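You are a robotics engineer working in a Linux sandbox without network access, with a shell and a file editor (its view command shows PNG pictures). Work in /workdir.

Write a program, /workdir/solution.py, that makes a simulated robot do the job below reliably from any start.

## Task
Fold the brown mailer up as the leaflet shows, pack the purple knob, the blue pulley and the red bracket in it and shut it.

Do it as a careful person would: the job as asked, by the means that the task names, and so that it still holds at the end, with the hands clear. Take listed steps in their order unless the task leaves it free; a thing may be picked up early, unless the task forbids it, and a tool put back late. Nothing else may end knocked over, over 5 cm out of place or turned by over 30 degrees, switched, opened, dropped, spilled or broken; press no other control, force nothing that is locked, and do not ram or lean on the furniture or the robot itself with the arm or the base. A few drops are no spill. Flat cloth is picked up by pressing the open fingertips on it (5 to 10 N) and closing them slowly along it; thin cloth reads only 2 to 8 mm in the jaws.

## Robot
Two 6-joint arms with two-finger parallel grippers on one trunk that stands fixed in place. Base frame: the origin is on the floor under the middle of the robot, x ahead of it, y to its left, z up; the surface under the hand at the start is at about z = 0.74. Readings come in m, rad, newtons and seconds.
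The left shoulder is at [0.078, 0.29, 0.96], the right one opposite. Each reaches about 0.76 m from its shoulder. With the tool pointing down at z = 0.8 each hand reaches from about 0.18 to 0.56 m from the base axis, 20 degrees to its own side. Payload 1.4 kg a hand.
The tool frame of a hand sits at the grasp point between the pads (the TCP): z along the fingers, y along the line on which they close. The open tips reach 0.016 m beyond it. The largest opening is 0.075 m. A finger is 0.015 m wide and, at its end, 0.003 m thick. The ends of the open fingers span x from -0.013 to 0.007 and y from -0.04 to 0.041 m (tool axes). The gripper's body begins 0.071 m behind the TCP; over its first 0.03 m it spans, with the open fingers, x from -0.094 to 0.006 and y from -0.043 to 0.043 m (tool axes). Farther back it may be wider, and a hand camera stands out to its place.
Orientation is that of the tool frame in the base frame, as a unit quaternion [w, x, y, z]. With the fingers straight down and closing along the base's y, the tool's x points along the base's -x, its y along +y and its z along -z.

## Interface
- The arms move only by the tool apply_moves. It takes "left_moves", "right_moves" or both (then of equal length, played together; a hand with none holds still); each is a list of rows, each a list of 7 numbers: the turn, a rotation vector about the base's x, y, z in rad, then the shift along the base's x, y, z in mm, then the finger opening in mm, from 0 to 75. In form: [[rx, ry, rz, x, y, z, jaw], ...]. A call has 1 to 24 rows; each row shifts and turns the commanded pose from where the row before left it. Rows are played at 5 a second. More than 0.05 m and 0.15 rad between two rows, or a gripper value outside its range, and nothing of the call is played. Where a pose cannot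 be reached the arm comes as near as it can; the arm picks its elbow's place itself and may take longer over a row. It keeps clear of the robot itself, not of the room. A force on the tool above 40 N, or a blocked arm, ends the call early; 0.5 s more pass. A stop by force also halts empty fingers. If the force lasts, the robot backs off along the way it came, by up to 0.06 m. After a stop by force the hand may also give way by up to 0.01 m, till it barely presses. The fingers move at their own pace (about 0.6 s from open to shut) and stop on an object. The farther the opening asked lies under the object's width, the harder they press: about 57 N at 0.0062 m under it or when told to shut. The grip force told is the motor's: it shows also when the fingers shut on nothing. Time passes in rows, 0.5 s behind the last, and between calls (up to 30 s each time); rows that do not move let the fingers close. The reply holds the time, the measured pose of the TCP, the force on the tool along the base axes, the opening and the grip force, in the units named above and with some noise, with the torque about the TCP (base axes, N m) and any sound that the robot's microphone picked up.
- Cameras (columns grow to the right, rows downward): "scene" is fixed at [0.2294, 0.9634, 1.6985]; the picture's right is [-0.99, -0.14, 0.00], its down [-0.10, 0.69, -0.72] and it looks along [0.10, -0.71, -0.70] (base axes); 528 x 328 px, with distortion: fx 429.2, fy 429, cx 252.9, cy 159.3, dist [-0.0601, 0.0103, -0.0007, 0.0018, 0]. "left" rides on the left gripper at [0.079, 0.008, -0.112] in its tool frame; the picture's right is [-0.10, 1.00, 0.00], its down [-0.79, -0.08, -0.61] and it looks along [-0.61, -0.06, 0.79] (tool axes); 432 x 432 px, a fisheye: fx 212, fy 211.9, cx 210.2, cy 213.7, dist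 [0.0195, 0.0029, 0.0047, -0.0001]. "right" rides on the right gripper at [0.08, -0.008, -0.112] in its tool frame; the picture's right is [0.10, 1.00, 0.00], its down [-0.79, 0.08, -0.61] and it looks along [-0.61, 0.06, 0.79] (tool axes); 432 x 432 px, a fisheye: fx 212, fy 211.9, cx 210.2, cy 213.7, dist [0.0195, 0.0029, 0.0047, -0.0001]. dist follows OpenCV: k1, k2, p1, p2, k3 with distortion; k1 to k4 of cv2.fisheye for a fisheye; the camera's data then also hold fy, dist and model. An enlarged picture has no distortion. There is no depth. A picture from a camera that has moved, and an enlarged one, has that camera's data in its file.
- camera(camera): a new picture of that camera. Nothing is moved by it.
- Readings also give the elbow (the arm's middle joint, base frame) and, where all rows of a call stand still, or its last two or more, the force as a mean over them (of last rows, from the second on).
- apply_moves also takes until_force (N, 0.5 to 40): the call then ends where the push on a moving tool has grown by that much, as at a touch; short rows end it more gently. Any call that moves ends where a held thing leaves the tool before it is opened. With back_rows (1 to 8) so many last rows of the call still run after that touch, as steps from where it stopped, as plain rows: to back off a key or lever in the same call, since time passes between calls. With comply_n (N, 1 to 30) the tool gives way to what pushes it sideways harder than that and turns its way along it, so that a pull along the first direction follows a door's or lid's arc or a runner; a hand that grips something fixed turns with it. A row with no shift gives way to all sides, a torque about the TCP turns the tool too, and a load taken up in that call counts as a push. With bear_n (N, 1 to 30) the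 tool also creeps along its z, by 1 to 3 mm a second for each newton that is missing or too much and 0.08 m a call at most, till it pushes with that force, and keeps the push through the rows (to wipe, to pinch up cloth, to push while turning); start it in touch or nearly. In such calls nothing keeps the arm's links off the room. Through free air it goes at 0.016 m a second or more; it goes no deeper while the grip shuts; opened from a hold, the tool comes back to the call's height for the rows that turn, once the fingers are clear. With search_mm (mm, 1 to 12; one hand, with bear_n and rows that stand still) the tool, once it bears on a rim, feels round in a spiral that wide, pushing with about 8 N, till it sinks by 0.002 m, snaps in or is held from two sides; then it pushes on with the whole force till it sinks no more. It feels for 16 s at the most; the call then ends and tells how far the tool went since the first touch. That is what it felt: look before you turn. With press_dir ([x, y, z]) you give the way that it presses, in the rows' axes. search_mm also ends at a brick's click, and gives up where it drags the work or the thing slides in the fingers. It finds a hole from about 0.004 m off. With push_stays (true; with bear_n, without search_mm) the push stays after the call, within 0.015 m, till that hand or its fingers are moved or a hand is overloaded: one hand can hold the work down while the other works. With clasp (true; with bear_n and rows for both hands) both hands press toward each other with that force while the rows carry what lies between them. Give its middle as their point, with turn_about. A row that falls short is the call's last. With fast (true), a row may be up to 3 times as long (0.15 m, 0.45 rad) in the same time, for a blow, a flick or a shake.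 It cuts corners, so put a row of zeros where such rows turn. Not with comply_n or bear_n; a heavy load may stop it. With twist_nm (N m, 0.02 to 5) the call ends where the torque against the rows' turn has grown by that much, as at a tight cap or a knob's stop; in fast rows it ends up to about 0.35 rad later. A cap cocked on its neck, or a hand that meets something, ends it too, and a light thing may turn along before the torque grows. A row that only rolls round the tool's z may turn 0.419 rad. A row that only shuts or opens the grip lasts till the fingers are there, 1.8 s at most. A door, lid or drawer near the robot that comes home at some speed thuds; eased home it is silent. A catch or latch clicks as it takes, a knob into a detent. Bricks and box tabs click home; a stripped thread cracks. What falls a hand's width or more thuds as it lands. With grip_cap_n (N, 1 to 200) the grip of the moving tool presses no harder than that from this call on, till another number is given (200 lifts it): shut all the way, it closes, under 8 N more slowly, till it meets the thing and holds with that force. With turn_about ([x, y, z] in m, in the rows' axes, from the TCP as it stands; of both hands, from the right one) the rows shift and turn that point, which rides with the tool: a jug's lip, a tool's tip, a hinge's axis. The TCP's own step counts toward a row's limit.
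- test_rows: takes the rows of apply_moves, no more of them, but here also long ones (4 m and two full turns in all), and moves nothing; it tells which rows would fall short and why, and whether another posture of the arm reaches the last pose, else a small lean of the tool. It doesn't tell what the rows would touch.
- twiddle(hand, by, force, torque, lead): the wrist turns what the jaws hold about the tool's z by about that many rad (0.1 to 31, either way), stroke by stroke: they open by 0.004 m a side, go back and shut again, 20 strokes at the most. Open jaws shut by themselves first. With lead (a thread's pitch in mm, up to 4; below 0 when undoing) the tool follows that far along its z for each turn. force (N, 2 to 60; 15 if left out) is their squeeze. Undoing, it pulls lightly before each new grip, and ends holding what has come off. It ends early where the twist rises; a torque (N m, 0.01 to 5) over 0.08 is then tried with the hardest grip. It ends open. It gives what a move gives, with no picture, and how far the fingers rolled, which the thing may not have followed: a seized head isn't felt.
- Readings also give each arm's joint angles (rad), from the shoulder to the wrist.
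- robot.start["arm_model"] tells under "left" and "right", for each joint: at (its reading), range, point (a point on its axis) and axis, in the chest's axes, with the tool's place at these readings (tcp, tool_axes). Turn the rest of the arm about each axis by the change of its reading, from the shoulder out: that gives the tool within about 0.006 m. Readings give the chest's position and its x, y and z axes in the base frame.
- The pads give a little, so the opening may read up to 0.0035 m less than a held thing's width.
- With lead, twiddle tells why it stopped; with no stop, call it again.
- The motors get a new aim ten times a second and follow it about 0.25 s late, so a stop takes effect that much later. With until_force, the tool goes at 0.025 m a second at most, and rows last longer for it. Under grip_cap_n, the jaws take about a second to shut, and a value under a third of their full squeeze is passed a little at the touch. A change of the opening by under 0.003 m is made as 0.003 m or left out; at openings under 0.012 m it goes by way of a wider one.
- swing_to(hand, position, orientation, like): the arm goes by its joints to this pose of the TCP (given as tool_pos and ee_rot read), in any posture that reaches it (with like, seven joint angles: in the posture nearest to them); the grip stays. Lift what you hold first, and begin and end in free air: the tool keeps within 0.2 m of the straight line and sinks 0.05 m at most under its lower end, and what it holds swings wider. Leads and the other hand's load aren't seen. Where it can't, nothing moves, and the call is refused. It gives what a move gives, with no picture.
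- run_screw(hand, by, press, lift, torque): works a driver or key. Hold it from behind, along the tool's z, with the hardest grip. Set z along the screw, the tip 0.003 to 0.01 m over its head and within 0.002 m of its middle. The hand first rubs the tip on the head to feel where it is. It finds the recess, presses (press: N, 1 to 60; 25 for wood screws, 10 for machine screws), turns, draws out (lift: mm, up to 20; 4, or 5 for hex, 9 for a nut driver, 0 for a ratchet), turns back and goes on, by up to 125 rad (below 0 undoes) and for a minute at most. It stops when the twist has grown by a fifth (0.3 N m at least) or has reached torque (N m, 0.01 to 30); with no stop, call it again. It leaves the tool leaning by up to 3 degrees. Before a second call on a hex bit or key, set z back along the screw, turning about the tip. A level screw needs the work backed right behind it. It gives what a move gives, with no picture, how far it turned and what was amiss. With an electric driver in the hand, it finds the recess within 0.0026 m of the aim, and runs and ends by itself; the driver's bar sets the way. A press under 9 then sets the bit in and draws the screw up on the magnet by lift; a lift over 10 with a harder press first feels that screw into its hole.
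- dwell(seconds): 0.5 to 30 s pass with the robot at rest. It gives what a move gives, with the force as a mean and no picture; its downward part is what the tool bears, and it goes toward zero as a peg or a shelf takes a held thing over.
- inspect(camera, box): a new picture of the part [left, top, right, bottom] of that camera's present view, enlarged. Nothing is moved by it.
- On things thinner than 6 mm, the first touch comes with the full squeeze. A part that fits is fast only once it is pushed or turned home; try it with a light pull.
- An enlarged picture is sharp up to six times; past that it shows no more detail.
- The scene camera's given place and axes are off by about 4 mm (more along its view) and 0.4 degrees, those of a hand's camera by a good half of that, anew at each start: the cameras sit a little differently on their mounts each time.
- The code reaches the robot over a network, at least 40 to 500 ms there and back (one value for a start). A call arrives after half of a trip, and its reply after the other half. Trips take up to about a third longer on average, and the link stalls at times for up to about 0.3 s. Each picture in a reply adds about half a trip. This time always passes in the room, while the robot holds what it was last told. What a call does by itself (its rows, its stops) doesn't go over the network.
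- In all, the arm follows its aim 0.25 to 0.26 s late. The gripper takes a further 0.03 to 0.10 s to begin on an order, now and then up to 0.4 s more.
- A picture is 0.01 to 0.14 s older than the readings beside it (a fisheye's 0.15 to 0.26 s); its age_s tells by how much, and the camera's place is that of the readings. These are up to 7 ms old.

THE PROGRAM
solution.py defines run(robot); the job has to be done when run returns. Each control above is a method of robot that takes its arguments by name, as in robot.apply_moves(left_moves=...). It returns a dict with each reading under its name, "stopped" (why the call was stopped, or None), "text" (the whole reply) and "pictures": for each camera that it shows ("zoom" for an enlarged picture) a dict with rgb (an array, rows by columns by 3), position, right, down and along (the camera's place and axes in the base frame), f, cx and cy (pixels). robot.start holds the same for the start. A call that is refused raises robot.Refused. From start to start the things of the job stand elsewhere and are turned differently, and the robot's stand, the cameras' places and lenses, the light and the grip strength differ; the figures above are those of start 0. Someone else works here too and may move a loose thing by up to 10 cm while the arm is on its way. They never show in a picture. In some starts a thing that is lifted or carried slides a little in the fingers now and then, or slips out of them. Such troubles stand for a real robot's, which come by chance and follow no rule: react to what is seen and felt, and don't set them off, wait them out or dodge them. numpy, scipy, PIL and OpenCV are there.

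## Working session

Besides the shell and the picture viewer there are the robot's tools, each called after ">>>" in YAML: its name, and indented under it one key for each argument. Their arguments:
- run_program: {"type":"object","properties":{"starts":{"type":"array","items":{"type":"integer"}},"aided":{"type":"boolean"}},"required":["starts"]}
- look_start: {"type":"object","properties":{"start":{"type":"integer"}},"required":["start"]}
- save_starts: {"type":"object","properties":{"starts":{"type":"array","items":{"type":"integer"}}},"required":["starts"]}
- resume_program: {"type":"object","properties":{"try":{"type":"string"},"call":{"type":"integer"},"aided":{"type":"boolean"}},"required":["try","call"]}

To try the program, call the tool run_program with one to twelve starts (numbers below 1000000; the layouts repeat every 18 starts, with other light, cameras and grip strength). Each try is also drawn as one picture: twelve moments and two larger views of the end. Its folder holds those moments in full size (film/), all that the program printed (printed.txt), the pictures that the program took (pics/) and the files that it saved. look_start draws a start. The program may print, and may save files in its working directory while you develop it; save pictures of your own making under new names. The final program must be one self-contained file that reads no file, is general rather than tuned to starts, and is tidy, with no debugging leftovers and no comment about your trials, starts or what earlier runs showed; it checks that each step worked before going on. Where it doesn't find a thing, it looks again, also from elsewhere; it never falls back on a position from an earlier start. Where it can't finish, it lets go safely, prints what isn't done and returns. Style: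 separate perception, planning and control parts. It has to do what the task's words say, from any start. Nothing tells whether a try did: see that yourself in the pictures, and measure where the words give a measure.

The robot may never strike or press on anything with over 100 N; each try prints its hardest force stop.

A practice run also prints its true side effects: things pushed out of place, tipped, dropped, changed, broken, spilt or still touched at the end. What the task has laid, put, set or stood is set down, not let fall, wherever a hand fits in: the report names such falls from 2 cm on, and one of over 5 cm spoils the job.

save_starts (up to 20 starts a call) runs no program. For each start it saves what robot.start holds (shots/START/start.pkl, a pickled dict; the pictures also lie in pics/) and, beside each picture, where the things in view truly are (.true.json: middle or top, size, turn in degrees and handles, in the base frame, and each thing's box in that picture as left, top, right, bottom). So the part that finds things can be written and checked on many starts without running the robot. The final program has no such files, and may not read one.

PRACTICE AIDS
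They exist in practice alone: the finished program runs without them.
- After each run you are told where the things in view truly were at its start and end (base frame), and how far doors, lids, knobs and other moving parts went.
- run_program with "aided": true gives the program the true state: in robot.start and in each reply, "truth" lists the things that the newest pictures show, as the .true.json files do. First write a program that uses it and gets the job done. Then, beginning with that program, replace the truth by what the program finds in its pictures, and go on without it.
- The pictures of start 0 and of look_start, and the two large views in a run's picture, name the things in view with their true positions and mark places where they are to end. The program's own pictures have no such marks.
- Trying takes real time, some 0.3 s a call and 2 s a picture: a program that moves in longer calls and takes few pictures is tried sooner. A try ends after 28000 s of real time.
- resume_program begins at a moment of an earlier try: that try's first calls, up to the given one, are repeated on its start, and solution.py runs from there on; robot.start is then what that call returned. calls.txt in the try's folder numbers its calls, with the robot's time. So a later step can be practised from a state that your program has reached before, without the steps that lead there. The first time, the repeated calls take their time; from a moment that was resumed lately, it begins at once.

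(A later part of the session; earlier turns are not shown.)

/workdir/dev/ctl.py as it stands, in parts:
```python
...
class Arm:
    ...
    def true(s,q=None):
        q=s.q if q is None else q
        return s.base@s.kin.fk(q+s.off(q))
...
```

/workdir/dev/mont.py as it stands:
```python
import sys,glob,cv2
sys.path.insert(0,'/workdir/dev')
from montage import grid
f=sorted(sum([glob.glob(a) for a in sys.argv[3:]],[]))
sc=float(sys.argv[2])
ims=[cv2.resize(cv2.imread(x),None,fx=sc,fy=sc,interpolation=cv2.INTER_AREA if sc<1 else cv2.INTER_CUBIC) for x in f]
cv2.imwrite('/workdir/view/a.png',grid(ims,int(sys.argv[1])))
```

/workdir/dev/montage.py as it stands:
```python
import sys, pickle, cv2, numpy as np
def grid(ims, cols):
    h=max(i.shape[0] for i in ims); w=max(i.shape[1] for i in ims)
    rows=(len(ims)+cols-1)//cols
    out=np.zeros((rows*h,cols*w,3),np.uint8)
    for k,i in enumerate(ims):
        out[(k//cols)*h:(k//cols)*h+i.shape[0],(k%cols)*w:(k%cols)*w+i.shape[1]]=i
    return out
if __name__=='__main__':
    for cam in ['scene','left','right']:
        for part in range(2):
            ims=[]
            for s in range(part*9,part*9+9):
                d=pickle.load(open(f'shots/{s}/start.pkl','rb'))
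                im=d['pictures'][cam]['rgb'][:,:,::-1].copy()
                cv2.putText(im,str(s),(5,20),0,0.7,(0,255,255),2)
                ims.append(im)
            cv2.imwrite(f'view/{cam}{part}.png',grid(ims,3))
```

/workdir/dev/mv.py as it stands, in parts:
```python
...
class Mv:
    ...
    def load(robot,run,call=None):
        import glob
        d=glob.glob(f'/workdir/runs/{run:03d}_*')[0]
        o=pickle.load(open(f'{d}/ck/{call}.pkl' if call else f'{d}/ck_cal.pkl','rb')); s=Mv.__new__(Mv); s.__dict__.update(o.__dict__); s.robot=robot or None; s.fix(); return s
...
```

```bash
cd /workdir; cat dev/ctl.py dev/mv.py
```

```text
from geo import *
from pnp import *
from scipy.optimize import least_squares
import pickle,time,os
DOWN=np.array([[-1.,0,0],[0,1,0],[0,0,-1]])
HANDS=('left','right'); SIDE={'left':1,'right':-1}
TIP=16.
def lerp(A,B,t):
    return pose(rotv(t*vec(B[:3,:3]@A[:3,:3].T))@A[:3,:3],A[:3,3]+t*(B[:3,3]-A[:3,3]))
def nsteps(A,B,mm=40,rad=0.13):
    return max(1,int(np.ceil(max(np.linalg.norm(B[:3,3]-A[:3,3])/mm,np.linalg.norm(vec(B[:3,:3]@A[:3,:3].T))/rad))))
P6=lambda x:pose(rotv(np.radians(x[3:])),x[:3])
class Arm:
    SAG=np.array([0,0.05,0.05,0.6,1.4,0])
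    SIG=np.array([.3,.3,.4,4,4,4, 20,20,20,.6,.6,1.5, 2,2,4,.3,.3,.4])
    def __init__(s,start,h):
        s.h=h; s.kin=Kin(start['arm_model'][h]); s.x=np.zeros(18); s.obs=[]
        rd=tool_read(start,h); s.M=inv(rd)@Cam(start['pictures'][h]).T
        s.cmd=rd.copy(); s.q=s.kin.ik(rd)[0]; s.jaw=75.; s.goal=rd.copy(); s.qg=s.q.copy()
        s.lag=np.radians([.35,.8,.8,.6,.45,.45]); s.dir=np.zeros(6); s.bias=np.zeros(6); s.apply(s.x)
    def apply(s,x):
        s.x=x; b=pose(None,s.kin.pt[0]); s.base=b@P6(x[6:12])@inv(b); s.mount=s.M@P6(x[12:])
    def gt(s,q):
        T,p,a=s.kin.chain(q)
        c=np.array([(p[1]+p[2])/2,(p[2]+p[3])/2,(p[3]+p[4])/2,p[4],app(T,[-40,0,-110])]); m=np.array([1.4,1,.45,.4,.75])*9.81e-3
        d=c[None]-p[:,None]; t=(-d[...,1]*a[:,None,0]+d[...,0]*a[:,None,1])*m
        return np.sum(t*(np.arange(1,6)[None]>=np.arange(6)[:,None]),1)
    def off(s,q): return np.radians(s.x[:6]+s.SAG*s.gt(q))
    def true(s,q=None):
        q=s.q if q is None else q
        return s.base@s.kin.fk(q+s.off(q))
    def solve(s,T,q):
        for _ in range(2):
            o=s.off(q); qt,e=s.kin.ik(inv(s.base)@T,q+o,rng=s.kin.rng+o[:,None]+[0.05,-0.05]); q=qt-o
        return q,e
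    def fit(s):
        G=[np.radians(s.SAG*s.gt(q)) for q,_ in s.obs]
        def res(x):
            s.apply(x); r=[]
            for (q,C),g in zip(s.obs,G):
                F=s.base@s.kin.fk(q+np.radians(x[:6])+g); T=C@inv(s.mount)
                r.append(np.r_[(T[:3,3]-F[:3,3])/1.0,np.degrees(vec(T[:3,:3]@F[:3,:3].T))/0.2])
            return np.r_[np.ravel(r),x/s.SIG]
        o=least_squares(res,s.x,x_scale=s.SIG); s.apply(o.x)
        s.goal=s.true(s.qg)
        return o.fun[:-18].reshape(-1,6)
class Ctl:
    def __init__(s,robot):
        s.robot=robot; s.start=s.r=robot.start; s.arm={h:Arm(robot.start,h) for h in HANDS}; s.calls=0; s.truth={}; s.seen(robot.start); s.trace=[]; s.npic=0; s.pic=robot.start['pictures']['left']
    def __getstate__(s):
        d={k:v for k,v in s.__dict__.items() if k not in('robot','start','trace')}; d['r']={k:v for k,v in s.r.items() if k!='pictures'}; return d
    def auto(s):
        if s.robot: os.makedirs('ck',exist_ok=True); pickle.dump(s,open(f'ck/{s.calls}.pkl','wb'))
    def save(s,name):
        if s.robot: pickle.dump(s,open(f'ck_{name}.pkl','wb'))
        s.log('CHECKPOINT',name,'call',s.calls)
    @staticmethod
    def load(robot,path):
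        s=pickle.load(open(path,'rb')); s.robot=robot; s.trace=[]; return s
    def log(s,*a):
        with open('log.txt' if s.robot else '/dev/stdout','a') as f: print(f"[{s.calls} t={s.r.get('t',0):.0f} w={time.strftime('%M:%S')}]",*a,file=f)
    def seen(s,r):
        s.fresh=[]
        for t in r.get('truth',[]): s.truth[t['name']]=t; s.fresh.append(t['name'])
    def angles(s,*names):
        return {k:round(s.truth['brown mailer '+v]['now'],1) for k,v in TRUE.items() if 'brown mailer '+v in s.fresh and (k in names or (not names and abs(s.truth['brown mailer '+v]['now'])>0.5))}
    def boxnow(s):
        t=s.truth['brown mailer']; return (t['centre'],t['yaw'],t['tilt'])
    def call(s,name,**kw):
        if s.robot is None:
            s.calls+=1
            for a in s.arm.values(): a.q=a.qg.copy()
            return dict(s.r,pictures={c:s.pic for c in ('left','right','scene','zoom')},stopped=None)
        r=getattr(s.robot,name)(**kw); s.calls+=1; s.seen(r)
        if 't' in r:
            s.r=r
            for h,a in s.arm.items(): a.q=a.kin.ik(tool_read(r,h),np.array(r[h+'_joint angles'])[a.kin.idx])[0]
            extra={k:v for k,v in r.items() if k not in('stopped','text','t','truth','pictures','chest position','chest axes') and not k.startswith(('left_','right_')) and 'joints allow' not in k and 'so far' not in k}
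            if r['stopped'] or extra: s.log('!!',r['stopped'] or extra)
            if r['stopped'] and 'now the measured' in r['stopped']:
                for h,a in s.arm.items():
                    if h+'_moves' in kw: a.cmd=tool_read(r,h); a.qg=a.q.copy(); a.goal=a.true()
        return r
    def play(s,paths,ff=True,**opt):
        """paths: hand -> list of (true pose, jaw)"""
        n=max(len(p) for p in paths.values()); rows={}
        for h,p in paths.items():
            a=s.arm[h]; p=list(p)+[p[-1]]*(n-len(p)); rows[h]=[]; ref=a.q.copy(); q=a.qg; worst=(1,None)
            for T,jaw in p:
                q,e=a.solve(T,q)
                if e[0]>3: raise RuntimeError(f'IK short {h} {e} {np.degrees(q)} {T[:3,3]}')
                if e[1]>worst[0]: worst=(round(e[1]),np.round(np.degrees(q)))
                d=q-ref; mv=np.abs(d)>np.radians(0.12); a.dir=np.where(mv,np.sign(d),a.dir*0.8); ref=np.where(mv,q,ref)
                qc=np.clip(q+(a.lag*a.dir if ff else 0)+a.bias,*a.kin.rng.T); C=a.kin.fk(qc); a.qc=qc
                turn=vec(C[:3,:3]@a.cmd[:3,:3].T); sh=C[:3,3]-a.cmd[:3,3]
                k=min(1,0.148/max(np.linalg.norm(turn),1e-9),49.5/max(np.linalg.norm(sh),1e-9)); turn*=k; sh*=k
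                a.cmd=pose(rotv(turn)@a.cmd[:3,:3],a.cmd[:3,3]+sh)
                rows[h].append([*map(float,turn),*map(float,sh),float(jaw)])
            a.goal,a.jaw,a.qg=p[-1][0],p[-1][1],q
            if worst[0]>1: s.log('IK lean',h,worst)
        for k in range(0,n,24):
            r=s.call('apply_moves',**{h+'_moves':v[k:k+24] for h,v in rows.items()},**opt)
            if r['stopped']: break
        s.auto()
        return r
    def line(s,h,T,jaw=None,mm=35,rad=0.11,frm=None):
        a=s.arm[h]; A=a.goal if frm is None else frm; n=nsteps(A,T,mm,rad)
        return [(lerp(A,T,(k+1)/n),a.jaw if jaw is None else jaw) for k in range(n)]
    def via(s,h,Ts,jaw=None,mm=35,rad=0.11):
        out=[]; A=s.arm[h].goal
        for T in Ts: out+=s.line(h,T,jaw,mm,rad,A); A=T
        return out
    def go(s,h,*Ts,jaw=None,mm=35,rad=0.11,**opt): return s.play({h:s.via(h,Ts,jaw,mm,rad)},**opt)
    def err(s,h):
        a=s.arm[h]; return app(a.true(),[0,0,TIP])-app(a.goal,[0,0,TIP])
    def look(s,h):
        return Cam(s.call('camera',camera=h)['pictures'][h])
    def snap(s,name,cam='scene',at=None,half=45):
        if at is None: p=s.call('camera',camera=cam)['pictures'][cam]
        else:
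            c=s.scene if cam=='scene' else None
            x,y=c.proj(at); x=np.clip(x,half*1.6,528-half*1.6); y=np.clip(y,half,328-half)
            p=s.call('inspect',camera=cam,box=[int(x-half*1.6),int(y-half),int(x+half*1.6),int(y+half)])['pictures']['zoom']
        if s.robot is None: return p
        s.npic+=1; im=p['rgb'][:,:,::-1].copy(); cv2.putText(im,name,(4,16),0,0.55,(0,255,255),1,cv2.LINE_AA); cv2.imwrite(f's_{s.npic:03d}_{name}.png',im); return p
    def calib_shot(s,h,cam=None):
        a=s.arm[h]; cam=cam or s.look(h)
        if s.robot is None: return
        q=a.kin.ik(cam.T@inv(a.M),a.q)[0]
        Tcb,n,e=fit_flat(cam,inv(a.true(q)@a.mount)@s.B)
        C=s.B@inv(Tcb); d=(C@inv(a.mount))[:3,3]-a.true(q)[:3,3]
        if n>60 and e<0.3: a.obs.append((q,C)); r=a.fit()
        s.log('calib',h,n,round(e,2),'pred err',np.round(d,1),np.round(a.x,1))
def tip_pose(R,p,at=(0,0,TIP)):
    return pose(R,np.asarray(p,float)-R@np.asarray(at,float))
def hand_R(yaw,lean=0,to=0):
    """yaw: where the blade's back points (0 = ahead); the tip is leaned by lean degrees toward azimuth to"""
    return rz(to)@ry(-lean)@rz(-to)@rz(yaw)@DOWN
PARK={'left':pose(rz(-20)@DOWN,[300,330,1020]),'right':pose(rz(20)@DOWN,[300,-330,1020])}
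def calibrate(C):
    for h in HANDS: C.calib_shot(h,Cam(C.start['pictures'][h]))
    views=[((20,110,120),-10,25,-90),((10,120,110),-90,10,0),((30,130,130),-60,45,-80),((20,100,130),-30,8,180),((60,110,120),30,25,0)]
    for p,yaw,lean,to in views:
        C.play({h:C.line(h,pose(hand_R(s*yaw,lean,s*to),app(C.B,np.array(p)*[1,s,1]))) for h,s in SIDE.items()})
        for h in HANDS: C.calib_shot(h)
def status(C,tag,*hs):
    s=' '.join(f"{h[0]}:tip{np.round(app(inv(C.B)@C.arm[h].true(),[0,0,TIP]),1)} err{np.round(C.B[:3,:3].T@C.err(h),1)} F{np.round(C.B[:3,:3].T@C.r[h+'_wrist_force'])}" for h in hs)
    t=C.truth['brown mailer']; b=inv(C.B)@truth_box([t])
    C.log(tag,s,C.angles(),'box',np.round(b[:2,3]),round(np.degrees(vec(b[:3,:3])[2])),t['tilt'])
def bp(C,p,yaw,lean=0,to=0,at=(0,0,TIP)):
    return C.B@tip_pose(hand_R(yaw,lean,to),p,at)
from body import *
from scipy.spatial import cKDTree
def poly_dist(P,poly):
    a=poly; d=np.roll(poly,-1,0)-a; w=P[:,None,:2]-a; t=np.clip((w*d).sum(-1)/(d*d).sum(-1),0,1)
    e=np.linalg.norm(w-t[...,None]*d,axis=-1).min(1)
    cross=((w[...,1]<0)!=(w[...,1]<d[:,1]))&(w[...,0]<d[:,0]*w[...,1]/np.where(d[:,1]==0,1e-9,d[:,1]))
    e[cross.sum(1)%2==1]=0
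    return np.hypot(e,np.maximum(np.abs(P[:,2]-THICK/2)-THICK/2,0))
def cloud(C,h,T,jaw):
    a=C.arm[h]; q,e=a.solve(T,a.kin.ik(T,np.radians([30,30,90,50,90,0]))[0]); T=a.true(q); H=hand_points(jaw)
    A=app(a.base,arm_points(a.kin,q+a.off(q)))
    return np.concatenate([app(T,H),A]),np.r_[H[:,2],np.full(len(A),-300)],q,e
def check(C,tag,ang,**hs):
    out=[tag]; cl={}
    PT=panel_poses(ang)
    for h,(T,jaw) in hs.items():
        P,z,q,e=cloud(C,h,T,jaw); cl[h]=P; far=z<-15
        d={k:poly_dist(app(inv(C.B@PT[k]),P[far]),v[3]).min() for k,v in PANELS.items()}
        pl=np.hypot(np.maximum(P[:,0]-160,0),np.maximum(P[:,2]-850,0)).min()
        out.append(f"{h[0]} q{np.round(np.degrees(q)).astype(int).tolist()} e{e[1]:.0f} tbl{P[far,2].min()-TABLE:.0f} plat{pl:.0f} "+' '.join(f'{k}:{v:.0f}' for k,v in d.items() if v<15))
    if len(cl)==2: out.append(f"hh{cKDTree(cl['left']).query(cl['right'])[0].min():.0f}")
    print(' | '.join(out))
def render(C,ang,views=((200,30),(270,20),(180,89)),size=420,**hs):
    PT=panel_poses(ang); ims=[]
    for az,el in views:
        V=np.array([[0,1,0],[0,0,-1],[-1,0,0]])@ry(el)@rz(-az); im=np.full((size,size,3),255,np.uint8); sc=size/620; items=[]
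        pr=lambda P:(P-[40,0,90])@V.T*sc+[size/2,size/2,0]
        for k,v in PANELS.items():
            Q=pr(app(PT[k],np.c_[v[3],np.full(len(v[3]),THICK/2)])); cv2.fillPoly(im,[np.int32(Q[:,:2])],(170,205,230)); items.append(Q)
        for Q in items: cv2.polylines(im,[np.int32(Q[:,:2])],True,(30,60,110),1)
        for h,(T,jaw) in hs.items():
            for p in pr(app(inv(C.B),cloud(C,h,T,jaw)[0])): cv2.circle(im,(int(p[0]),int(p[1])),0,(0,0,200) if h=='left' else (200,0,0),1)
        ims.append(im)
    return np.hstack(ims)
def HR(yaw,side=0,fore=0):
    """yaw: azimuth of the blade's back; fore: tip leans toward the blade's back; side: tip leans to its left (tool +y)"""
    return rz(yaw)@rx(side)@ry(-fore)@DOWN
def hp(C,p,yaw,side=0,fore=0,y=0,x=None):
    if x is None: x=4 if fore>3 else -7 if fore<-3 else -1.5
    return C.B@tip_pose(HR(yaw,side,fore),p,(x,y,TIP))
def route(C,h,pts,mm=12,rad=0.08):
    """pts: (T,jaw[,mm])"""
    a=C.arm[h]; A,j0=a.goal,a.jaw; out=[]
    for p in pts:
        T,j=p[0],p[1]; n=nsteps(A,T,p[2] if len(p)>2 else mm,rad)
        out+=[(lerp(A,T,(k+1)/n),j0+(j-j0)*(k+1)/n) for k in range(n)]; A,j0=T,j
    return out
def fork(C,H,az,a,r,lean,J,flip=1,dz=0,fore=0):
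    """outer pad's tip edge at angle a, radius r from hinge point H; az: outward azimuth"""
    o=rz(az)[:,0]; p=np.asarray(H,float)+r*(np.cos(np.radians(a))*o+[0,0,np.sin(np.radians(a))])+[0,0,dz]
    return hp(C,p,az-90*flip,-lean*flip,fore,flip*J/2),J
from geo import *
from pnp import *
from body import *
from ctl import Arm, lerp, nsteps, DOWN, HANDS, SIDE, TIP, poly_dist
from scipy.spatial import cKDTree
import pickle,time,os
from collections import namedtuple
OTHER={'left':'right','right':'left'}
STIFF=np.array([70,70,70,21,14,14.])
Aim=namedtuple('Aim','T jaw push step')
def attitude(yaw,lean=(0,0)):
    return rotv(np.radians([-lean[1],lean[0],0]))@rz(yaw)@DOWN
def low_corner(R,jaw):
    return min((R@[x,y,TIP])[2] for x in(-7,4) for y in(-jaw/2-2.5,jaw/2+2.5))
def aim(B,s,p,yaw=0,lean=(0,0),jaw=0,finger=0,push=(0,0,0),step=30):
    """p: fingertip in the box frame as the left hand sees it (s=-1 mirrors); z is that of the tip's lowest corner"""
    m=np.array([1,s,1]); R=attitude(s*yaw,(lean[0],s*lean[1])); f=s*finger
    at=np.array([-1.5,f*jaw/2,TIP]); ys=(at[1],at[1]+2.5*f) if f else (-jaw/2-2.5,jaw/2+2.5)
    t=np.array(p,float)*m-R@at; t[2]=p[2]-min((R@[x,y,TIP])[2] for x in(-7,4) for y in ys)
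    return Aim(B@pose(R,t),jaw,B[:3,:3]@(np.array(push,float)*m),step)
class Mv:
    def __init__(s,robot):
        s.robot=robot; s.start=s.r=robot.start; s.arm={h:Arm(robot.start,h) for h in HANDS}; s.calls=0; s.truth={}; s.seen(robot.start); s.npic=0; s.pic=robot.start['pictures']['left']; s.fix()
    def fix(s):
        for a in s.arm.values():
            if not hasattr(a,'push'): a.push=np.zeros(3)
        if not hasattr(s,'ang'): s.ang={}
    def __getstate__(s):
        d={k:v for k,v in s.__dict__.items() if k not in('robot','start','trace')}; d['r']={k:v for k,v in s.r.items() if k!='pictures'}; return d
    def auto(s):
        if s.robot: os.makedirs('ck',exist_ok=True); pickle.dump(s,open(f'ck/{s.calls}.pkl','wb'))
    @staticmethod
    def load(robot,run,call=None):
        import glob
        d=glob.glob(f'/workdir/runs/{run:03d}_*')[0]
        o=pickle.load(open(f'{d}/ck/{call}.pkl' if call else f'{d}/ck_cal.pkl','rb')); s=Mv.__new__(Mv); s.__dict__.update(o.__dict__); s.robot=robot or None; s.fix(); return s
    def log(s,*a):
        if s.robot:
            with open('log.txt','a') as f: print(f"[{s.calls} t{s.r.get('t',0):.0f}]",*a,file=f)
    def seen(s,r):
        s.fresh=[]
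        for t in r.get('truth',[]): s.truth[t['name']]=t; s.fresh.append(t['name'])
    def angles(s):
        return {k:round(s.truth['brown mailer '+v]['now']) for k,v in TRUE.items() if 'brown mailer '+v in s.fresh}
    def call(s,name,**kw):
        if s.robot is None:
            s.calls+=1
            for a in s.arm.values(): a.q=a.qg.copy()
            return dict(s.r,pictures={c:s.pic for c in ('left','right','scene','zoom')},stopped=None)
        r=getattr(s.robot,name)(**kw); s.calls+=1; s.seen(r)
        if 't' in r:
            s.r=r
            for h,a in s.arm.items(): a.q=a.kin.ik(tool_read(r,h),np.array(r[h+'_joint angles'])[a.kin.idx])[0]
            extra={k:v for k,v in r.items() if k not in('stopped','text','t','truth','pictures','chest position','chest axes') and not k.startswith(('left_','right_')) and 'joints allow' not in k and 'so far' not in k}
            if r['stopped'] or extra: s.log('!!',r['stopped'] or '',extra)
            if r['stopped'] and 'now the measured' in r['stopped']:
                for h,a in s.arm.items():
                    if h+'_moves' in kw: a.cmd=tool_read(r,h); a.qg=a.q.copy(); a.goal=a.true(); a.push=np.zeros(3)
        s.auto()
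        return r
    def rows(s,h,aims):
        a=s.arm[h]; A=Aim(a.goal,a.jaw,a.push,0); out=[]
        for b in aims:
            n=max(nsteps(A.T,b.T,b.step,0.11),int(np.ceil(np.linalg.norm(b.push-A.push)/6)),int(np.ceil(abs(b.jaw-A.jaw)/25)))
            for t in np.arange(1,n+1)/n: out.append((lerp(A.T,b.T,t),A.jaw+(b.jaw-A.jaw)*t,A.push+(b.push-A.push)*t))
            A=b
        return out
    def move(s,aims,tag='',wait=0,**opt):
        paths={h:s.rows(h,v) for h,v in aims.items()}
        n=max(len(p) for p in paths.values())+wait; rows={}; Q={}
        for h,p in paths.items():
            a=s.arm[h]; p=p+[p[-1]]*(n-len(p)); rows[h]=[]; ref=a.qg.copy(); q=a.qg; worst=(1,None); Q[h]=[]
            for T,jaw,push in p:
                q,e=a.solve(T,q); Q[h].append((q,jaw))
                if e[0]>3: raise RuntimeError(f'IK short {h} {e} {np.degrees(q)} {T[:3,3]}')
                if e[1]>worst[0]: worst=(round(e[1]),np.round(np.degrees(q)))
                d=q-ref; mv=np.abs(d)>np.radians(0.12); a.dir=np.where(mv,np.sign(d),a.dir*0.8); ref=np.where(mv,q,ref)
                F,pt,ax=a.kin.chain(q); bias=np.cross(ax,app(F,[0,0,TIP])-pt)@push/1000/STIFF
                C=a.kin.fk(np.clip(q+a.lag*a.dir+bias,*a.kin.rng.T))
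                turn=vec(C[:3,:3]@a.cmd[:3,:3].T); sh=C[:3,3]-a.cmd[:3,3]
                k=min(1,0.148/max(np.linalg.norm(turn),1e-9),49.5/max(np.linalg.norm(sh),1e-9)); turn*=k; sh*=k
                a.cmd=pose(rotv(turn)@a.cmd[:3,:3],a.cmd[:3,3]+sh)
                rows[h].append([*map(float,turn),*map(float,sh),float(jaw)])
            a.goal,a.jaw,a.push=p[-1]; a.qg=q
            if worst[0]>1: s.log('IK lean',h,worst) if s.robot else print('   IK lean',h,worst)
        if s.robot is None: s.clear(tag,Q,n)
        for k in range(0,n,24):
            r=s.call('apply_moves',**{h+'_moves':v[k:k+24] for h,v in rows.items()},**opt)
            if r['stopped']: break
        if tag and s.robot: s.status(tag,*aims)
        return r
    def cloud(s,h,q,jaw):
        a=s.arm[h]; H=hand_points(jaw); A=app(a.base,arm_points(a.kin,q+a.off(q)))
        return np.concatenate([app(a.true(q),H),A]),np.r_[H[:,2],np.full(len(A),-300)]
    def clear(s,tag,Q,n):
        m={}; PT=panel_poses(s.ang)
        def low(k,v): m[k]=min(m.get(k,1e9),v)
        for i in sorted(set(range(0,n,2))|{n-1}):
            cl={}
            for h in HANDS:
                q,jaw=Q[h][i] if h in Q else (s.arm[h].qg,s.arm[h].jaw); P,z=s.cloud(h,q,jaw); cl[h]=P
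                if h in Q:
                    far=P[z<-25]; low(h[0]+'.tbl',far[:,2].min()-TABLE); low(h[0]+'.plat',np.hypot(np.maximum(P[:,0]-160,0),np.maximum(P[:,2]-850,0)).min())
                    for k,v in PANELS.items():
                        if k not in getattr(s,'touch',()): low(h[0]+'.'+k,poly_dist(app(inv(s.B@PT[k]),far),v[3]).min())
            low('hh',cKDTree(cl['left']).query(cl['right'])[0].min())
        lim=lambda k:35 if k.endswith('plat') else 25 if k=='hh' else 10
        print(f'{tag or "-"} n{n}',' '.join(f'{k}:{v:.0f}' for k,v in m.items() if v<lim(k)),*[np.round(np.degrees(Q[h][-1][0])).astype(int).tolist() for h in Q if os.environ.get('Q')])
    def dwell(s,t,tag=''):
        s.call('dwell',seconds=t)
        if tag and s.robot: s.status(tag)
    def err(s,h):
        a=s.arm[h]; return app(a.true(),[0,0,TIP])-app(a.goal,[0,0,TIP])
    def level(s,h,z=0):
        """the lowest fingertip corner rests at height z over the table"""
        if s.robot is None: return
        a=s.arm[h]; T=a.true(); d=T[2,3]+low_corner(T[:3,:3],a.jaw)-TABLE-z
        a.x=a.x.copy(); a.x[8]-=d; a.apply(a.x); a.goal=a.true(a.qg); s.log('level',h,round(d,1)); s.auto()
    def status(s,tag,*hs):
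        f=lambda v:','.join(f'{x:.0f}' for x in v); R=s.B[:3,:3].T
        o=' '.join(f"{h[0]}:e({f(R@s.err(h))}) F({f(R@s.r[h+'_wrist_force'])})"+(f" r({f(R@np.degrees(vec(s.arm[h].true()[:3,:3]@s.arm[h].goal[:3,:3].T)))})" if np.degrees(np.linalg.norm(vec(s.arm[h].true()[:3,:3]@s.arm[h].goal[:3,:3].T)))>2 else '')+(f" w{1000*s.r[h+'_grip_width']:.1f}" if abs(1000*s.r[h+'_grip_width']-s.arm[h].jaw)>1.5 else '') for h in hs)
        t=s.truth['brown mailer']; b=inv(s.B)@truth_box([t]); A=s.angles(); old=s.__dict__.setdefault('shown',{})
        ch={k:v for k,v in A.items() if abs(v-old.get(k,0))>1}; old.update(ch)
        s.log(tag,o,' '.join(f'{k}={v}' for k,v in ch.items()),f"box({f(b[:2,3])},{np.degrees(vec(b[:3,:3])[2]):.0f})",f"tilt{t['tilt']}" if t['tilt'] else '')
    def locate(s):
        if s.robot: s.B=truth_box([s.truth['brown mailer']]); s.auto()
    def look(s,h): return Cam(s.call('camera',camera=h)['pictures'][h])
    def snap(s,name,at=(0,0,30),half=55):
        if s.robot is None: return
        x,y=s.scene.proj(app(s.B,at)); x=np.clip(x,half*1.5,528-half*1.5); y=np.clip(y,half,328-half)
        p=s.call('inspect',camera='scene',box=[int(x-half*1.5),int(y-half),int(x+half*1.5),int(y+half)])['pictures']['zoom']
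        s.npic+=1; im=p['rgb'][:,:,::-1].copy(); cv2.putText(im,f'{s.calls} {name}',(4,16),0,0.55,(0,255,255),1,cv2.LINE_AA); cv2.imwrite(f's_{s.npic:03d}_{name}.png',im)
    def peek(s,name,h,at=None,half=45):
        """enlarged hand picture round a box-frame point (default: that hand's tip)"""
        if s.robot is None: return
        a=s.arm[h]; P=app(a.true(),[0,0,TIP]) if at is None else app(s.B,at); cam=Cam(s.pic)
        x,y=np.clip(cam.proj(P,a.true()@a.mount),[half*1.5,half],[432-half*1.5,432-half])
        p=s.call('inspect',camera=h,box=[int(x-half*1.5),int(y-half),int(x+half*1.5),int(y+half)])['pictures']['zoom']
        s.npic+=1; im=p['rgb'][:,:,::-1].copy(); im=(255*(im/255)**0.7).astype(np.uint8); cv2.putText(im,f'{s.calls} {name}',(4,16),0,0.55,(0,255,255),1,cv2.LINE_AA); cv2.imwrite(f's_{s.npic:03d}_{name}.png',im)
    def shot(s,name,h):
        if s.robot is None: return
        p=s.call('camera',camera=h)['pictures'][h]; s.npic+=1; im=(255*(p['rgb'][::-1,::-1,::-1]/255)**0.8).astype(np.uint8).copy()
        cv2.putText(im,f'{s.calls} {name} {h}',(4,16),0,0.55,(0,255,255),1,cv2.LINE_AA); cv2.imwrite(f's_{s.npic:03d}_{name}.png',im)
        a=s.arm[h]; pickle.dump(dict(pic=p,cam=a.true()@a.mount,B=s.B,truth=dict(s.truth),fresh=s.fresh,hands={k:(b.true(),b.jaw) for k,b in s.arm.items()},h=h),open(f'v_{s.npic:03d}_{name}.pkl','wb'))
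```

```bash
cd /workdir; cat dev/steps.py dev/pnp.py; cat solution.py
```

```text
from mv import *
cosd=lambda a:np.cos(np.radians(a)); sind=lambda a:np.sin(np.radians(a))
def at(C,h,**fixed):
    return lambda p,**kw:aim(C.B,SIDE[h],p,**{**fixed,**kw})
def hold(C,h,u,v,force=15,above=25,**kw):
    f=at(C,h,**kw)
    return [f((u,v,above))],[f((u,v,THICK),step=10),f((u,v,THICK),push=(0,0,-force))]
def local_err(C,h): return C.B[:3,:3].T@C.err(h)*[1,SIDE[h],1]
def truth_angles(C): return {k:C.truth['brown mailer '+v]['now'] for k,v in TRUE.items() if 'brown mailer '+v in C.truth}
def pry(C,h,hinge,out,R,rise=36,N=8,others=({},{}),yaw=0,finger=1,extra=(0,0),above=80,jaw=46):
    """lift the free edge that lies R beyond the hinge point in direction out"""
    o=np.array(out,float); f=at(C,h,yaw=yaw,lean=8*o+extra,jaw=jaw,finger=finger); H=np.array(hinge,float)
    P=lambda x,z:(*(H+o*x),z); push=lambda a,b:(*(-a*o),-b)
    C.move({h:[f(P(R+6,above)),f(P(R+6,15))],**others[0]})
    C.move({h:[f(P(R+6,0),step=8),f(P(R+6,0),push=push(0,6))],**others[1]},'touch'); C.level(h); C.locate()
    C.move({h:[f(P(R+2,0),push=push(2,6)),f(P(R-1,0),push=push(4,6)),f(P(R-1,0),push=push(6,5)),f(P(R-1,0),push=push(N,3))]},'edge')
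    C.move({h:[f(P(R-1,2),push=push(N,0))]+[f(P((R-1)*cosd(a),2+R*sind(a)),push=push(N,0),step=4) for a in np.linspace(0,rise,5)[1:]]},'carry')
    return f,P
def back_wall(C,h='left',fore=-18):
    o=OTHER[h]
    up,down=hold(C,o,165,10,force=18,yaw=0,lean=(-18,22),jaw=0)
    C.touch=('wingL','lid','back','tuck','bearL')
    f,P=pry(C,h,(197,87),(0,1),49,36,8,({o:up},{o:down}),extra=(fore,0),above=60)
    C.move({h:[f(P(46,32)),f(P(60,30))]},'off')
    back_over(C,h,fore)
def back_over(C,h='left',fore=-18):
    o=OTHER[h]; C.touch=('wingL','lid','back','tuck','bearL')
    off,_=hold(C,o,165,10,force=18,yaw=0,lean=(-18,22),jaw=0); up,down=hold(C,o,-35,15,yaw=-70,lean=(-10,30),jaw=20)
    w=at(C,h,lean=(-5,48)); w0=at(C,h,lean=(fore+4,48))
    C.move({h:[w0((185,152,30)),w0((185,144,3),step=8)],o:off+up+down},'ready')
    C.move({h:[w0((185,110,3),step=6)]},'wedge')
    arc=lambda a,r,v,**kw:w((61.5+r*cosd(a),v,r*sind(a)),step=10,**kw)
    C.move({h:[w0((179,98,21),step=8),arc(25,110,88)]},'a25')
    C.move({h:[arc(40,90,80),arc(55,72,78)]},'a55')
    C.move({h:[arc(70,60,76),arc(85,52,76)]},'a85')
    C.move({h:[arc(100,50,76),arc(115,50,76)]},'a115'); C.shot('a115',o)
    C.move({h:[arc(128,50,76),arc(140,50,76)]},'a140'); C.shot('a140',h)
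    C.dwell(4)
    C.move({h:[arc(110,50,76),arc(80,55,76),arc(50,70,80),w((110,170,60))]},'free')
MIR=np.diag([1,-1,1,1.])
def local(C,h,T): return C.B@(T if h=='left' else MIR@T@MIR)
def held(C,h,panel,G,jaw=0):
    return lambda step=10,push=(0,0,0),**ang:Aim(local(C,h,panel_poses(ang)[panel]@G),jaw,C.B[:3,:3]@(np.array(push,float)*[1,SIDE[h],1]),step)
def back_pinch(C,h='left',fore=-14,phi=35):
    o=OTHER[h]; C.touch=('wingL','lid','back','tuck','bearL')
    off,_=hold(C,o,165,10,force=18,yaw=0,lean=(-18,22),jaw=0); up,down=hold(C,o,0,-25,20,yaw=-20,lean=(-15,25),jaw=0)
    R=rx(-90)@ry(fore)@DOWN; G=pose(R,np.array([197,87+22,THICK/2])-R@[-1.5,0,TIP])
    T=panel_poses(dict(wingL=phi))['wingL']@G
    def fork(v,z,J=30,step=8): return Aim(local(C,h,pose(T[:3,:3],np.array([197,v,z])-T[:3,:3]@[-1.5,J/2,TIP])),J,np.zeros(3),step)
    g=held(C,h,'wingL',G)
    C.move({h:[fork(150,30,step=30),fork(142,6)],o:off+up+down},'ready')
    C.move({h:[fork(120,7),g(wingL=phi,step=5)._replace(jaw=8),g(wingL=phi)]},'pinch',wait=3)
    for th,la in ((20,0),(45,-5),(70,-25),(95,-50),(120,-75),(135,-90),(150,-105)):
        C.move({h:[g(wingL=phi,back=th,lid=la)]},f'th{th}')
    C.shot('over',o); C.dwell(3)
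    C.move({h:[g(wingL=phi,back=th,lid=la) for th,la in((130,-85),(110,-68),(88,-50))]},'back')
    T=g(wingL=phi,back=88,lid=-50); C.move({h:[T._replace(jaw=25),T._replace(jaw=25),T._replace(jaw=25,T=T.T@pose(None,[0,0,-45]))]},'free'); C.shot('free',h)
from geo import *
OP,ON=outline_samples()
def sample(img,xy):
    return cv2.remap(img,xy[...,0].astype('f4'),xy[...,1].astype('f4'),cv2.INTER_LINEAR,borderMode=cv2.BORDER_CONSTANT)
def edge_hits(cam,img,P,N,Tcb,reach):
    X=app(Tcb,P); p=cam.proj_cam(X); d=np.cross(N,[0,0,1]); t=cam.proj_cam(app(Tcb,P+d))-p; t=unit(t); n=np.stack([t[:,1],-t[:,0]],1)
    n*=np.sign(np.sum(n*(cam.proj_cam(app(Tcb,P+N))-p),1))[:,None]
    o=np.arange(-reach-4,reach+4.01,0.5)
    S=sample(img,p[:,None]+n[:,None]*o[None,:,None])
    R=S[...,0]; hue=(S[...,0]-S[...,1])/(S[...,0]+S[...,1]+10); yel=(S[...,1]-S[...,2])/(S[...,1]+S[...,2]+10)
    g=(R[:,6:-10]-R[:,10:-6]); card=(hue[:,:-16]>0.02)&(hue[:,:-16]<0.25)&(yel[:,:-16]>0.05); green=hue[:,16:]<-0.06
    g=g*card*green; k=g.argmax(1); i=np.arange(len(k)); ok=(g[i,k]>12)&(k>0)&(k<g.shape[1]-1)
    G=(R[:,6:-10]-R[:,10:-6]); k=np.clip(k,1,g.shape[1]-2); a,b,c=G[i,k-1],G[i,k],G[i,k+1]
    off=o[8:-8][k]+0.5*np.clip(0.5*(a-c)/np.minimum(a-2*b+c,-1e-6),-1,1)
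    return ok,p+n*off[:,None],n
def fit_flat(cam,Tcb,reaches=(25,20,12,8,5,3,3)):
    img=cv2.GaussianBlur(cam.rgb.astype('f4'),(0,0),0.7)
    for reach in reaches:
        ok,q,n=edge_hits(cam,img,OP,ON,Tcb,reach)
        P,q,n=OP[ok],q[ok],n[ok]
        if len(P)<15: return Tcb,0,9
        for _ in range(4):
            f=lambda x:np.sum((cam.proj_cam(app(Tcb@pose(rotv(x[3:]/200),x[:3]),P))-q)*n,1)
            r=f(np.zeros(6)); J=np.stack([(f(e*.01)-r)/.01 for e in np.eye(6)],1)
            w=1/(1+(r/(0.25*reach))**2)
            x=-np.linalg.solve(J.T@(J*w[:,None])+1e-3*reach*np.eye(6),J.T@(w*r))
            Tcb=Tcb@pose(rotv(x[3:]/200),x[:3])
    return Tcb,len(P),np.median(np.abs(r))
def draw(cam,Tcb,ang={},scale=2,im=None,col=(0,255,255)):
    if im is None: im=cv2.resize(cam.rgb[:,:,::-1],None,fx=scale,fy=scale,interpolation=cv2.INTER_CUBIC)
    T=panel_poses(ang)
    for k,(_,_,_,poly) in PANELS.items():
        pts=np.concatenate([np.linspace(a,b,6)[:-1] for a,b in zip(poly,np.roll(poly,-1,0))])
        px=(cam.proj_cam(app(Tcb@T[k],np.c_[pts,np.full(len(pts),THICK)]))+.5)*scale-.5
        cv2.polylines(im,[np.clip(px*8,-1e5,1e5).astype(np.int32)],True,col,1,cv2.LINE_AA,3)
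    return im
if __name__=='__main__':
    import pickle,json
    for s in range(18):
        d=pickle.load(open(f'shots/{s}/start.pkl','rb'))
        th=sum([json.load(open(f'shots/{s}/pics/000_{c}.true.json'))['things'] for c in ['scene','left','right']],[])
        B=truth_box(th)
        for h in ['left','right']:
            cam=Cam(d['pictures'][h]); Tcb,n,e=fit_flat(cam,inv(cam.T)@B)
            C=B@inv(Tcb); D=C@inv(cam.T); tool=tool_read(d,h)
            print(s,h,n,round(e,2),'cam err',C[:3,3]-cam.T[:3,3],'rot',np.degrees(vec(D[:3,:3])),'tcp err',(D@tool)[:3,3]-tool[:3,3])
import sys; sys.path.insert(0,'/workdir/dev')
from steps import *
def run(robot):
    C=Mv.load(robot,22,30); back_pinch(C)
```

View /workdir/start0/pics/000_scene.png

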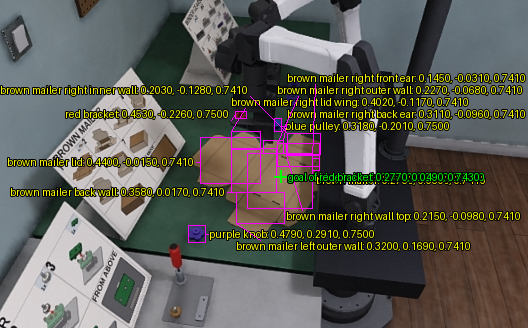

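```bash
cd /workdir; ls view; cat runs/025_start13/log.txt; ls runs/025_start13; python3 -c "
import json
d=json.load(open('shots/13/pics/000_scene.true.json'))
print(d.keys())
for t in d['things']: print({k:v for k,v in t.items() if k!='box'})
"
```

```text
a.png
b.png
left0.png
left1.png
rect_raw.png
right0.png
right1.png
scene0.png
scene1.png
[31 t46] ready l:e(0,1,-1) F(6,1,-1) r:e(-1,-5,-2) F(-3,-6,28) wingL=22 box(-1,-1,0) 
[32 t48] pinch l:e(-4,-1,1) F(2,2,0) w2.2 wingL=33 box(-1,-0,0) 
[33 t50] th20 l:e(-2,-0,-6) F(6,0,-3) w2.2 back=12 lid=8 wingL=35 box(0,0,0) 
[34 t52] th45 l:e(1,2,-7) F(5,-0,-6) w2.2 back=34 lid=6 box(-0,1,0) 
[35 t54] th70 l:e(8,6,-7) F(8,-1,-7) r(2,-1,3) w2.2 back=50 lid=-4 wingL=38 box(1,3,1) 
[36 t55] th95 l:e(17,10,-2) F(8,-2,-9) r(3,-3,5) w2.2 back=60 lid=-11 box(-1,6,3) 
[37 t56] th120 l:e(27,13,9) F(8,-2,-6) r(3,-7,5) w2.2 back=64 box(-2,8,4) 
[38 t58] th135 l:e(33,13,19) F(8,-0,-0) r(3,-9,5) w2.2 back=67 box(-3,8,4) 
[39 t59] th150 l:e(38,13,32) F(6,-1,3) r(3,-12,5) w2.2 lid=-8 box(-3,8,4) 
[42 t65] back l:e(14,15,-9) F(-2,1,-2) r(3,-2,5) w2.2 back=50 box(-3,8,4) 
[43 t68] free l:e(-3,-1,-1) F(3,-1,-3) back=29 wingL=22 box(-3,8,4) 
calls.txt
ck
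film
film.png
log.txt
pics
printed.txt
s_001_over.png
s_002_free.png
solution.py
v_001_over.pkl
v_002_free.pkl
dict_keys(['time_s', 'things'])
{'name': 'brown mailer', 'centre': [0.369, -0.002, 0.741], 'size': [0.196, 0.123, 0.003], 'yaw': -97.0, 'tilt': 0, 'foot_top_z': [0.74, 0.743]}
{'name': 'purple knob', 'centre': [0.638, 0.151, 0.75], 'size': [0.044, 0.046, 0.02], 'yaw': -125.0, 'tilt': 0, 'foot_top_z': [0.74, 0.76]}
{'name': 'brown mailer inside', 'top': [0.373, -0.003, 0.743], 'size': [0.152, 0.096], 'yaw': -97.0}
{'name': 'blue pulley', 'centre': [0.572, -0.274, 0.75], 'size': [0.042, 0.042, 0.02], 'yaw': 41.0, 'tilt': 0, 'foot_top_z': [0.74, 0.759]}
{'name': 'red bracket', 'centre': [0.464, -0.272, 0.75], 'size': [0.044, 0.044, 0.02], 'yaw': 70.0, 'tilt': 0, 'foot_top_z': [0.74, 0.76]}
{'name': 'brown mailer left front ear', 'centre': [0.296, 0.13, 0.741], 'handles': [[0.302, 0.152, 0.741]], 'moves': 'turns', 'axis': [0.99, -0.12, 0.0], 'pivot': [0.29, 0.103, 0.741], 'now': -0.0, 'shut_open': [90.0, 0.0]}
{'name': 'brown mailer front wall', 'centre': [0.28, 0.009, 0.741], 'moves': 'turns', 'axis': [0.12, 0.99, 0.0], 'pivot': [0.308, 0.005, 0.741], 'now': 0.0, 'shut_open': [90.0, 0.0]}
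{'name': 'bearing plate', 'centre': [0.37, -0.47, 0.744], 'size': [0.188, 0.044, 0.009], 'yaw': -90.0, 'tilt': 0, 'foot_top_z': [0.74, 0.749]}
{'name': 'brown mailer left outer wall', 'centre': [0.385, 0.124, 0.741], 'moves': 'turns', 'axis': [0.99, -0.12, 0.0], 'pivot': [0.381, 0.095, 0.741], 'now': 0.0, 'shut_open': [90.0, 0.0]}
{'name': 'brown mailer left wall top', 'centre': [0.389, 0.157, 0.741], 'moves': 'turns', 'axis': [0.99, -0.12, 0.0], 'pivot': [0.388, 0.153, 0.741], 'now': 0.0, 'shut_open': [90.0, 0.0]}
{'name': 'brown mailer left inner wall', 'centre': [0.393, 0.188, 0.741], 'handles': [[0.395, 0.209, 0.741]], 'moves': 'turns', 'axis': [0.99, -0.12, 0.0], 'pivot': [0.389, 0.16, 0.741], 'now': 0.0, 'shut_open': [90.0, 0.0]}
{'name': 'spacer tube', 'centre': [0.456, -0.502, 0.763], 'size': [0.016, 0.016, 0.04], 'yaw': -90.0, 'tilt': 0, 'foot_top_z': [0.743, 0.783]}
{'name': 'spacer tube', 'centre': [0.456, -0.45, 0.763], 'size': [0.016, 0.016, 0.04], 'yaw': -90.0, 'tilt': 0, 'foot_top_z': [0.743, 0.783]}
{'name': 'brown mailer left back ear', 'centre': [0.473, 0.108, 0.741], 'handles': [[0.471, 0.131, 0.741]], 'moves': 'turns', 'axis': [0.99, -0.12, 0.0], 'pivot': [0.471, 0.081, 0.741], 'now': 0.0, 'shut_open': [90.0, 0.0]}
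{'name': 'brown mailer right front ear', 'centre': [0.266, -0.113, 0.741], 'handles': [[0.267, -0.135, 0.741]], 'moves': 'turns', 'axis': [-0.99, 0.12, 0.0], 'pivot': [0.267, -0.085, 0.741], 'now': -0.0, 'shut_open': [90.0, 0.0]}
{'name': 'brown mailer back wall', 'centre': [0.459, -0.013, 0.741], 'moves': 'turns', 'axis': [-0.12, -0.99, 0.0], 'pivot': [0.43, -0.01, 0.741], 'now': -0.0, 'shut_open': [90.0, 0.0]}
```

```bash
cd /workdir; python3 -c "
import json,glob
seen={}
for f in glob.glob('shots/*/pics/*.true.json'):
    for t in json.load(open(f))['things']:
        if ('mailer' in t['name'] or 'goal' in t['name']) and t['name'] not in seen: seen[t['name']]=(f,t)
for k,(f,t) in sorted(seen.items()): print(f[6:9],{k:v for k,v in t.items() if k not in('box','moves','axis')})
"; python3 dev/mont.py 2 1 "runs/025_start13/s_*.png"; ls runs/002_start1/ runs/003_start1 runs/004_start13
```

```text
3/p {'name': 'brown mailer', 'centre': [0.389, 0.052, 0.741], 'size': [0.196, 0.123, 0.003], 'yaw': -107.0, 'tilt': 0, 'foot_top_z': [0.74, 0.743]}
3/p {'name': 'brown mailer back wall', 'centre': [0.476, 0.026, 0.741], 'pivot': [0.448, 0.034, 0.741], 'now': -0.0, 'shut_open': [90.0, 0.0]}
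3/p {'name': 'brown mailer front wall', 'centre': [0.303, 0.078, 0.741], 'pivot': [0.33, 0.07, 0.741], 'now': 0.0, 'shut_open': [90.0, 0.0]}
3/p {'name': 'brown mailer inside', 'top': [0.393, 0.051, 0.743], 'size': [0.152, 0.096], 'yaw': -107.0}
8/p {'name': 'brown mailer left back ear', 'centre': [0.323, 0.094, 0.741], 'handles': [[0.314, 0.114, 0.741]], 'pivot': [0.331, 0.067, 0.741], 'now': 0.0, 'shut_open': [90.0, 0.0]}
3/p {'name': 'brown mailer left front ear', 'centre': [0.339, 0.195, 0.741], 'handles': [[0.349, 0.215, 0.741]], 'pivot': [0.329, 0.169, 0.741], 'now': -0.0, 'shut_open': [90.0, 0.0]}
3/p {'name': 'brown mailer left inner wall', 'centre': [0.444, 0.236, 0.741], 'handles': [[0.45, 0.256, 0.741]], 'pivot': [0.436, 0.208, 0.741], 'now': 0.0, 'shut_open': [90.0, 0.0]}
8/p {'name': 'brown mailer left lid wing', 'centre': [0.415, 0.1, 0.741], 'handles': [[0.424, 0.122, 0.741]], 'pivot': [0.417, 0.078, 0.741], 'now': 0.0, 'shut_open': [90.0, 0.0]}
3/p {'name': 'brown mailer left outer wall', 'centre': [0.426, 0.174, 0.741], 'pivot': [0.418, 0.146, 0.741], 'now': 0.0, 'shut_open': [90.0, 0.0]}
3/p {'name': 'brown mailer left wall top', 'centre': [0.435, 0.205, 0.741], 'pivot': [0.434, 0.202, 0.741], 'now': 0.0, 'shut_open': [90.0, 0.0]}
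0/p {'name': 'brown mailer lid', 'centre': [0.44, -0.015, 0.741], 'pivot': [0.384, 0.007, 0.741], 'now': -0.0, 'shut_open': [90.0, 0.0]}
3/p {'name': 'brown mailer right back ear', 'centre': [0.44, -0.091, 0.741], 'handles': [[0.43, -0.111, 0.741]], 'pivot': [0.45, -0.065, 0.741], 'now': 0.0, 'shut_open': [90.0, 0.0]}
3/p {'name': 'brown mailer right front ear', 'centre': [0.269, -0.04, 0.741], 'handles': [[0.266, -0.062, 0.741]], 'pivot': [0.275, -0.013, 0.741], 'now': -0.0, 'shut_open': [90.0, 0.0]}
3/p {'name': 'brown mailer right inner wall', 'centre': [0.334, -0.132, 0.741], 'handles': [[0.329, -0.151, 0.741]], 'pivot': [0.343, -0.104, 0.741], 'now': 0.0, 'shut_open': [90.0, 0.0]}
7/p {'name': 'brown mailer right lid wing', 'centre': [0.421, -0.187, 0.741], 'handles': [[0.424, -0.211, 0.741]], 'pivot': [0.427, -0.167, 0.741], 'now': 0.0, 'shut_open': [90.0, 0.0]}
3/p {'name': 'brown mailer right outer wall', 'centre': [0.353, -0.07, 0.741], 'pivot': [0.361, -0.042, 0.741], 'now': 0.0, 'shut_open': [90.0, 0.0]}
3/p {'name': 'brown mailer right wall top', 'centre': [0.344, -0.101, 0.741], 'pivot': [0.345, -0.098, 0.741], 'now': 0.0, 'shut_open': [90.0, 0.0]}
15/ {'name': 'mailer leaflet', 'centre': [0.479, 0.54, 0.873], 'size': [0.42, 0.193, 0.265], 'yaw': -28.0, 'tilt': 0, 'foot_top_z': [0.74, 1.005]}
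runs/002_start1/:
calls.txt
film
film.png
pics
printed.txt
solution.py

runs/003_start1:
calls.txt
film
film.png
pics
printed.txt
solution.py
zooms.pkl

runs/004_start13:
calib.pkl
calls.txt
film
film.png
obs.pkl
pics
printed.txt
solution.py
```

View /workdir/view/a.png

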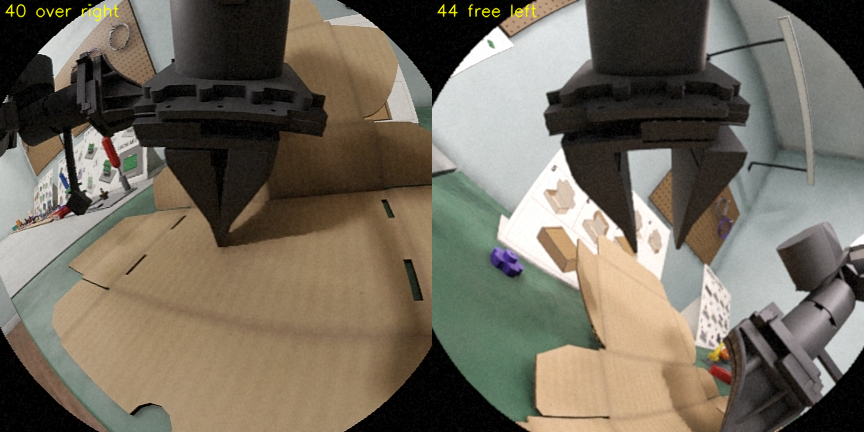

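```bash
cd /workdir; ls runs/002_start1/pics runs/003_start1/pics; cat runs/003_start1/solution.py
```

```text
runs/002_start1/pics:
000_left.json
000_left.png
000_right.json
000_right.png
000_scene.json
000_scene.png
001_zoom.json
001_zoom.png
002_zoom.json
002_zoom.png
003_zoom.json
003_zoom.png
004_zoom.json
004_zoom.png
005_zoom.json
005_zoom.png
006_zoom.json
006_zoom.png
007_zoom.json
007_zoom.png
008_zoom.json
008_zoom.png
009_zoom.json
009_zoom.png

runs/003_start1/pics:
000_left.json
000_left.png
000_right.json
000_right.png
000_scene.json
000_scene.png
001_zoom.json
001_zoom.png
002_zoom.json
002_zoom.png
003_zoom.json
003_zoom.png
004_zoom.json
004_zoom.png
005_zoom.json
005_zoom.png
006_zoom.json
006_zoom.png
007_zoom.json
007_zoom.png
import json, numpy as np, pickle, sys, os
def run(robot):
    print(os.getcwd(), sys.path)
    out=[]
    for box in ([195,140,283,195],[195,180,283,235],[225,215,313,280],[280,195,385,260],[290,140,385,200],[250,140,338,195],[250,175,338,230]):
        r=robot.inspect(camera='scene',box=box)
        out.append(r['pictures']['zoom'])
    pickle.dump(out,open('zooms.pkl','wb'))
    import time
    for k in range(3):
        r=robot.apply_moves(left_moves=[[0,0,0,0,0,0,75]]*2)
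        print(r['t'],r['left_tool_pos'])
    r=robot.apply_moves(left_moves=[[0,0,0,20,0,0,75]]*2);print(r['t'],r['left_tool_pos'])
    for k in range(3):
        r=robot.apply_moves(left_moves=[[0,0,0,0,0,0,75]]*2)
        print(r['t'],r['left_tool_pos'])
    for k in range(8):
        r=robot.apply_moves(left_moves=[[0,0,0,-1,0,0,75]]*2)
        print(r['t'],r['left_tool_pos'],r['left_wrist_force'],len(r['truth']))
    for k in range(8):
        r=robot.apply_moves(left_moves=[[0,0,0,0,0,-1,75]]*2)
        print(r['t'],r['left_tool_pos'],r['left_wrist_force'],len(r['truth']))
    r=robot.test_rows(left_moves=[[0,0,0,500,0,0,75]]); print(r)
```

```bash
cd /workdir; python3 dev/mont.py 3 0.7 "runs/002_start1/pics/00[1-9]_zoom.png"; python3 -c "
import cv2;print(cv2.imread('view/a.png').shape)"
```

```text
(906, 1110, 3)
```

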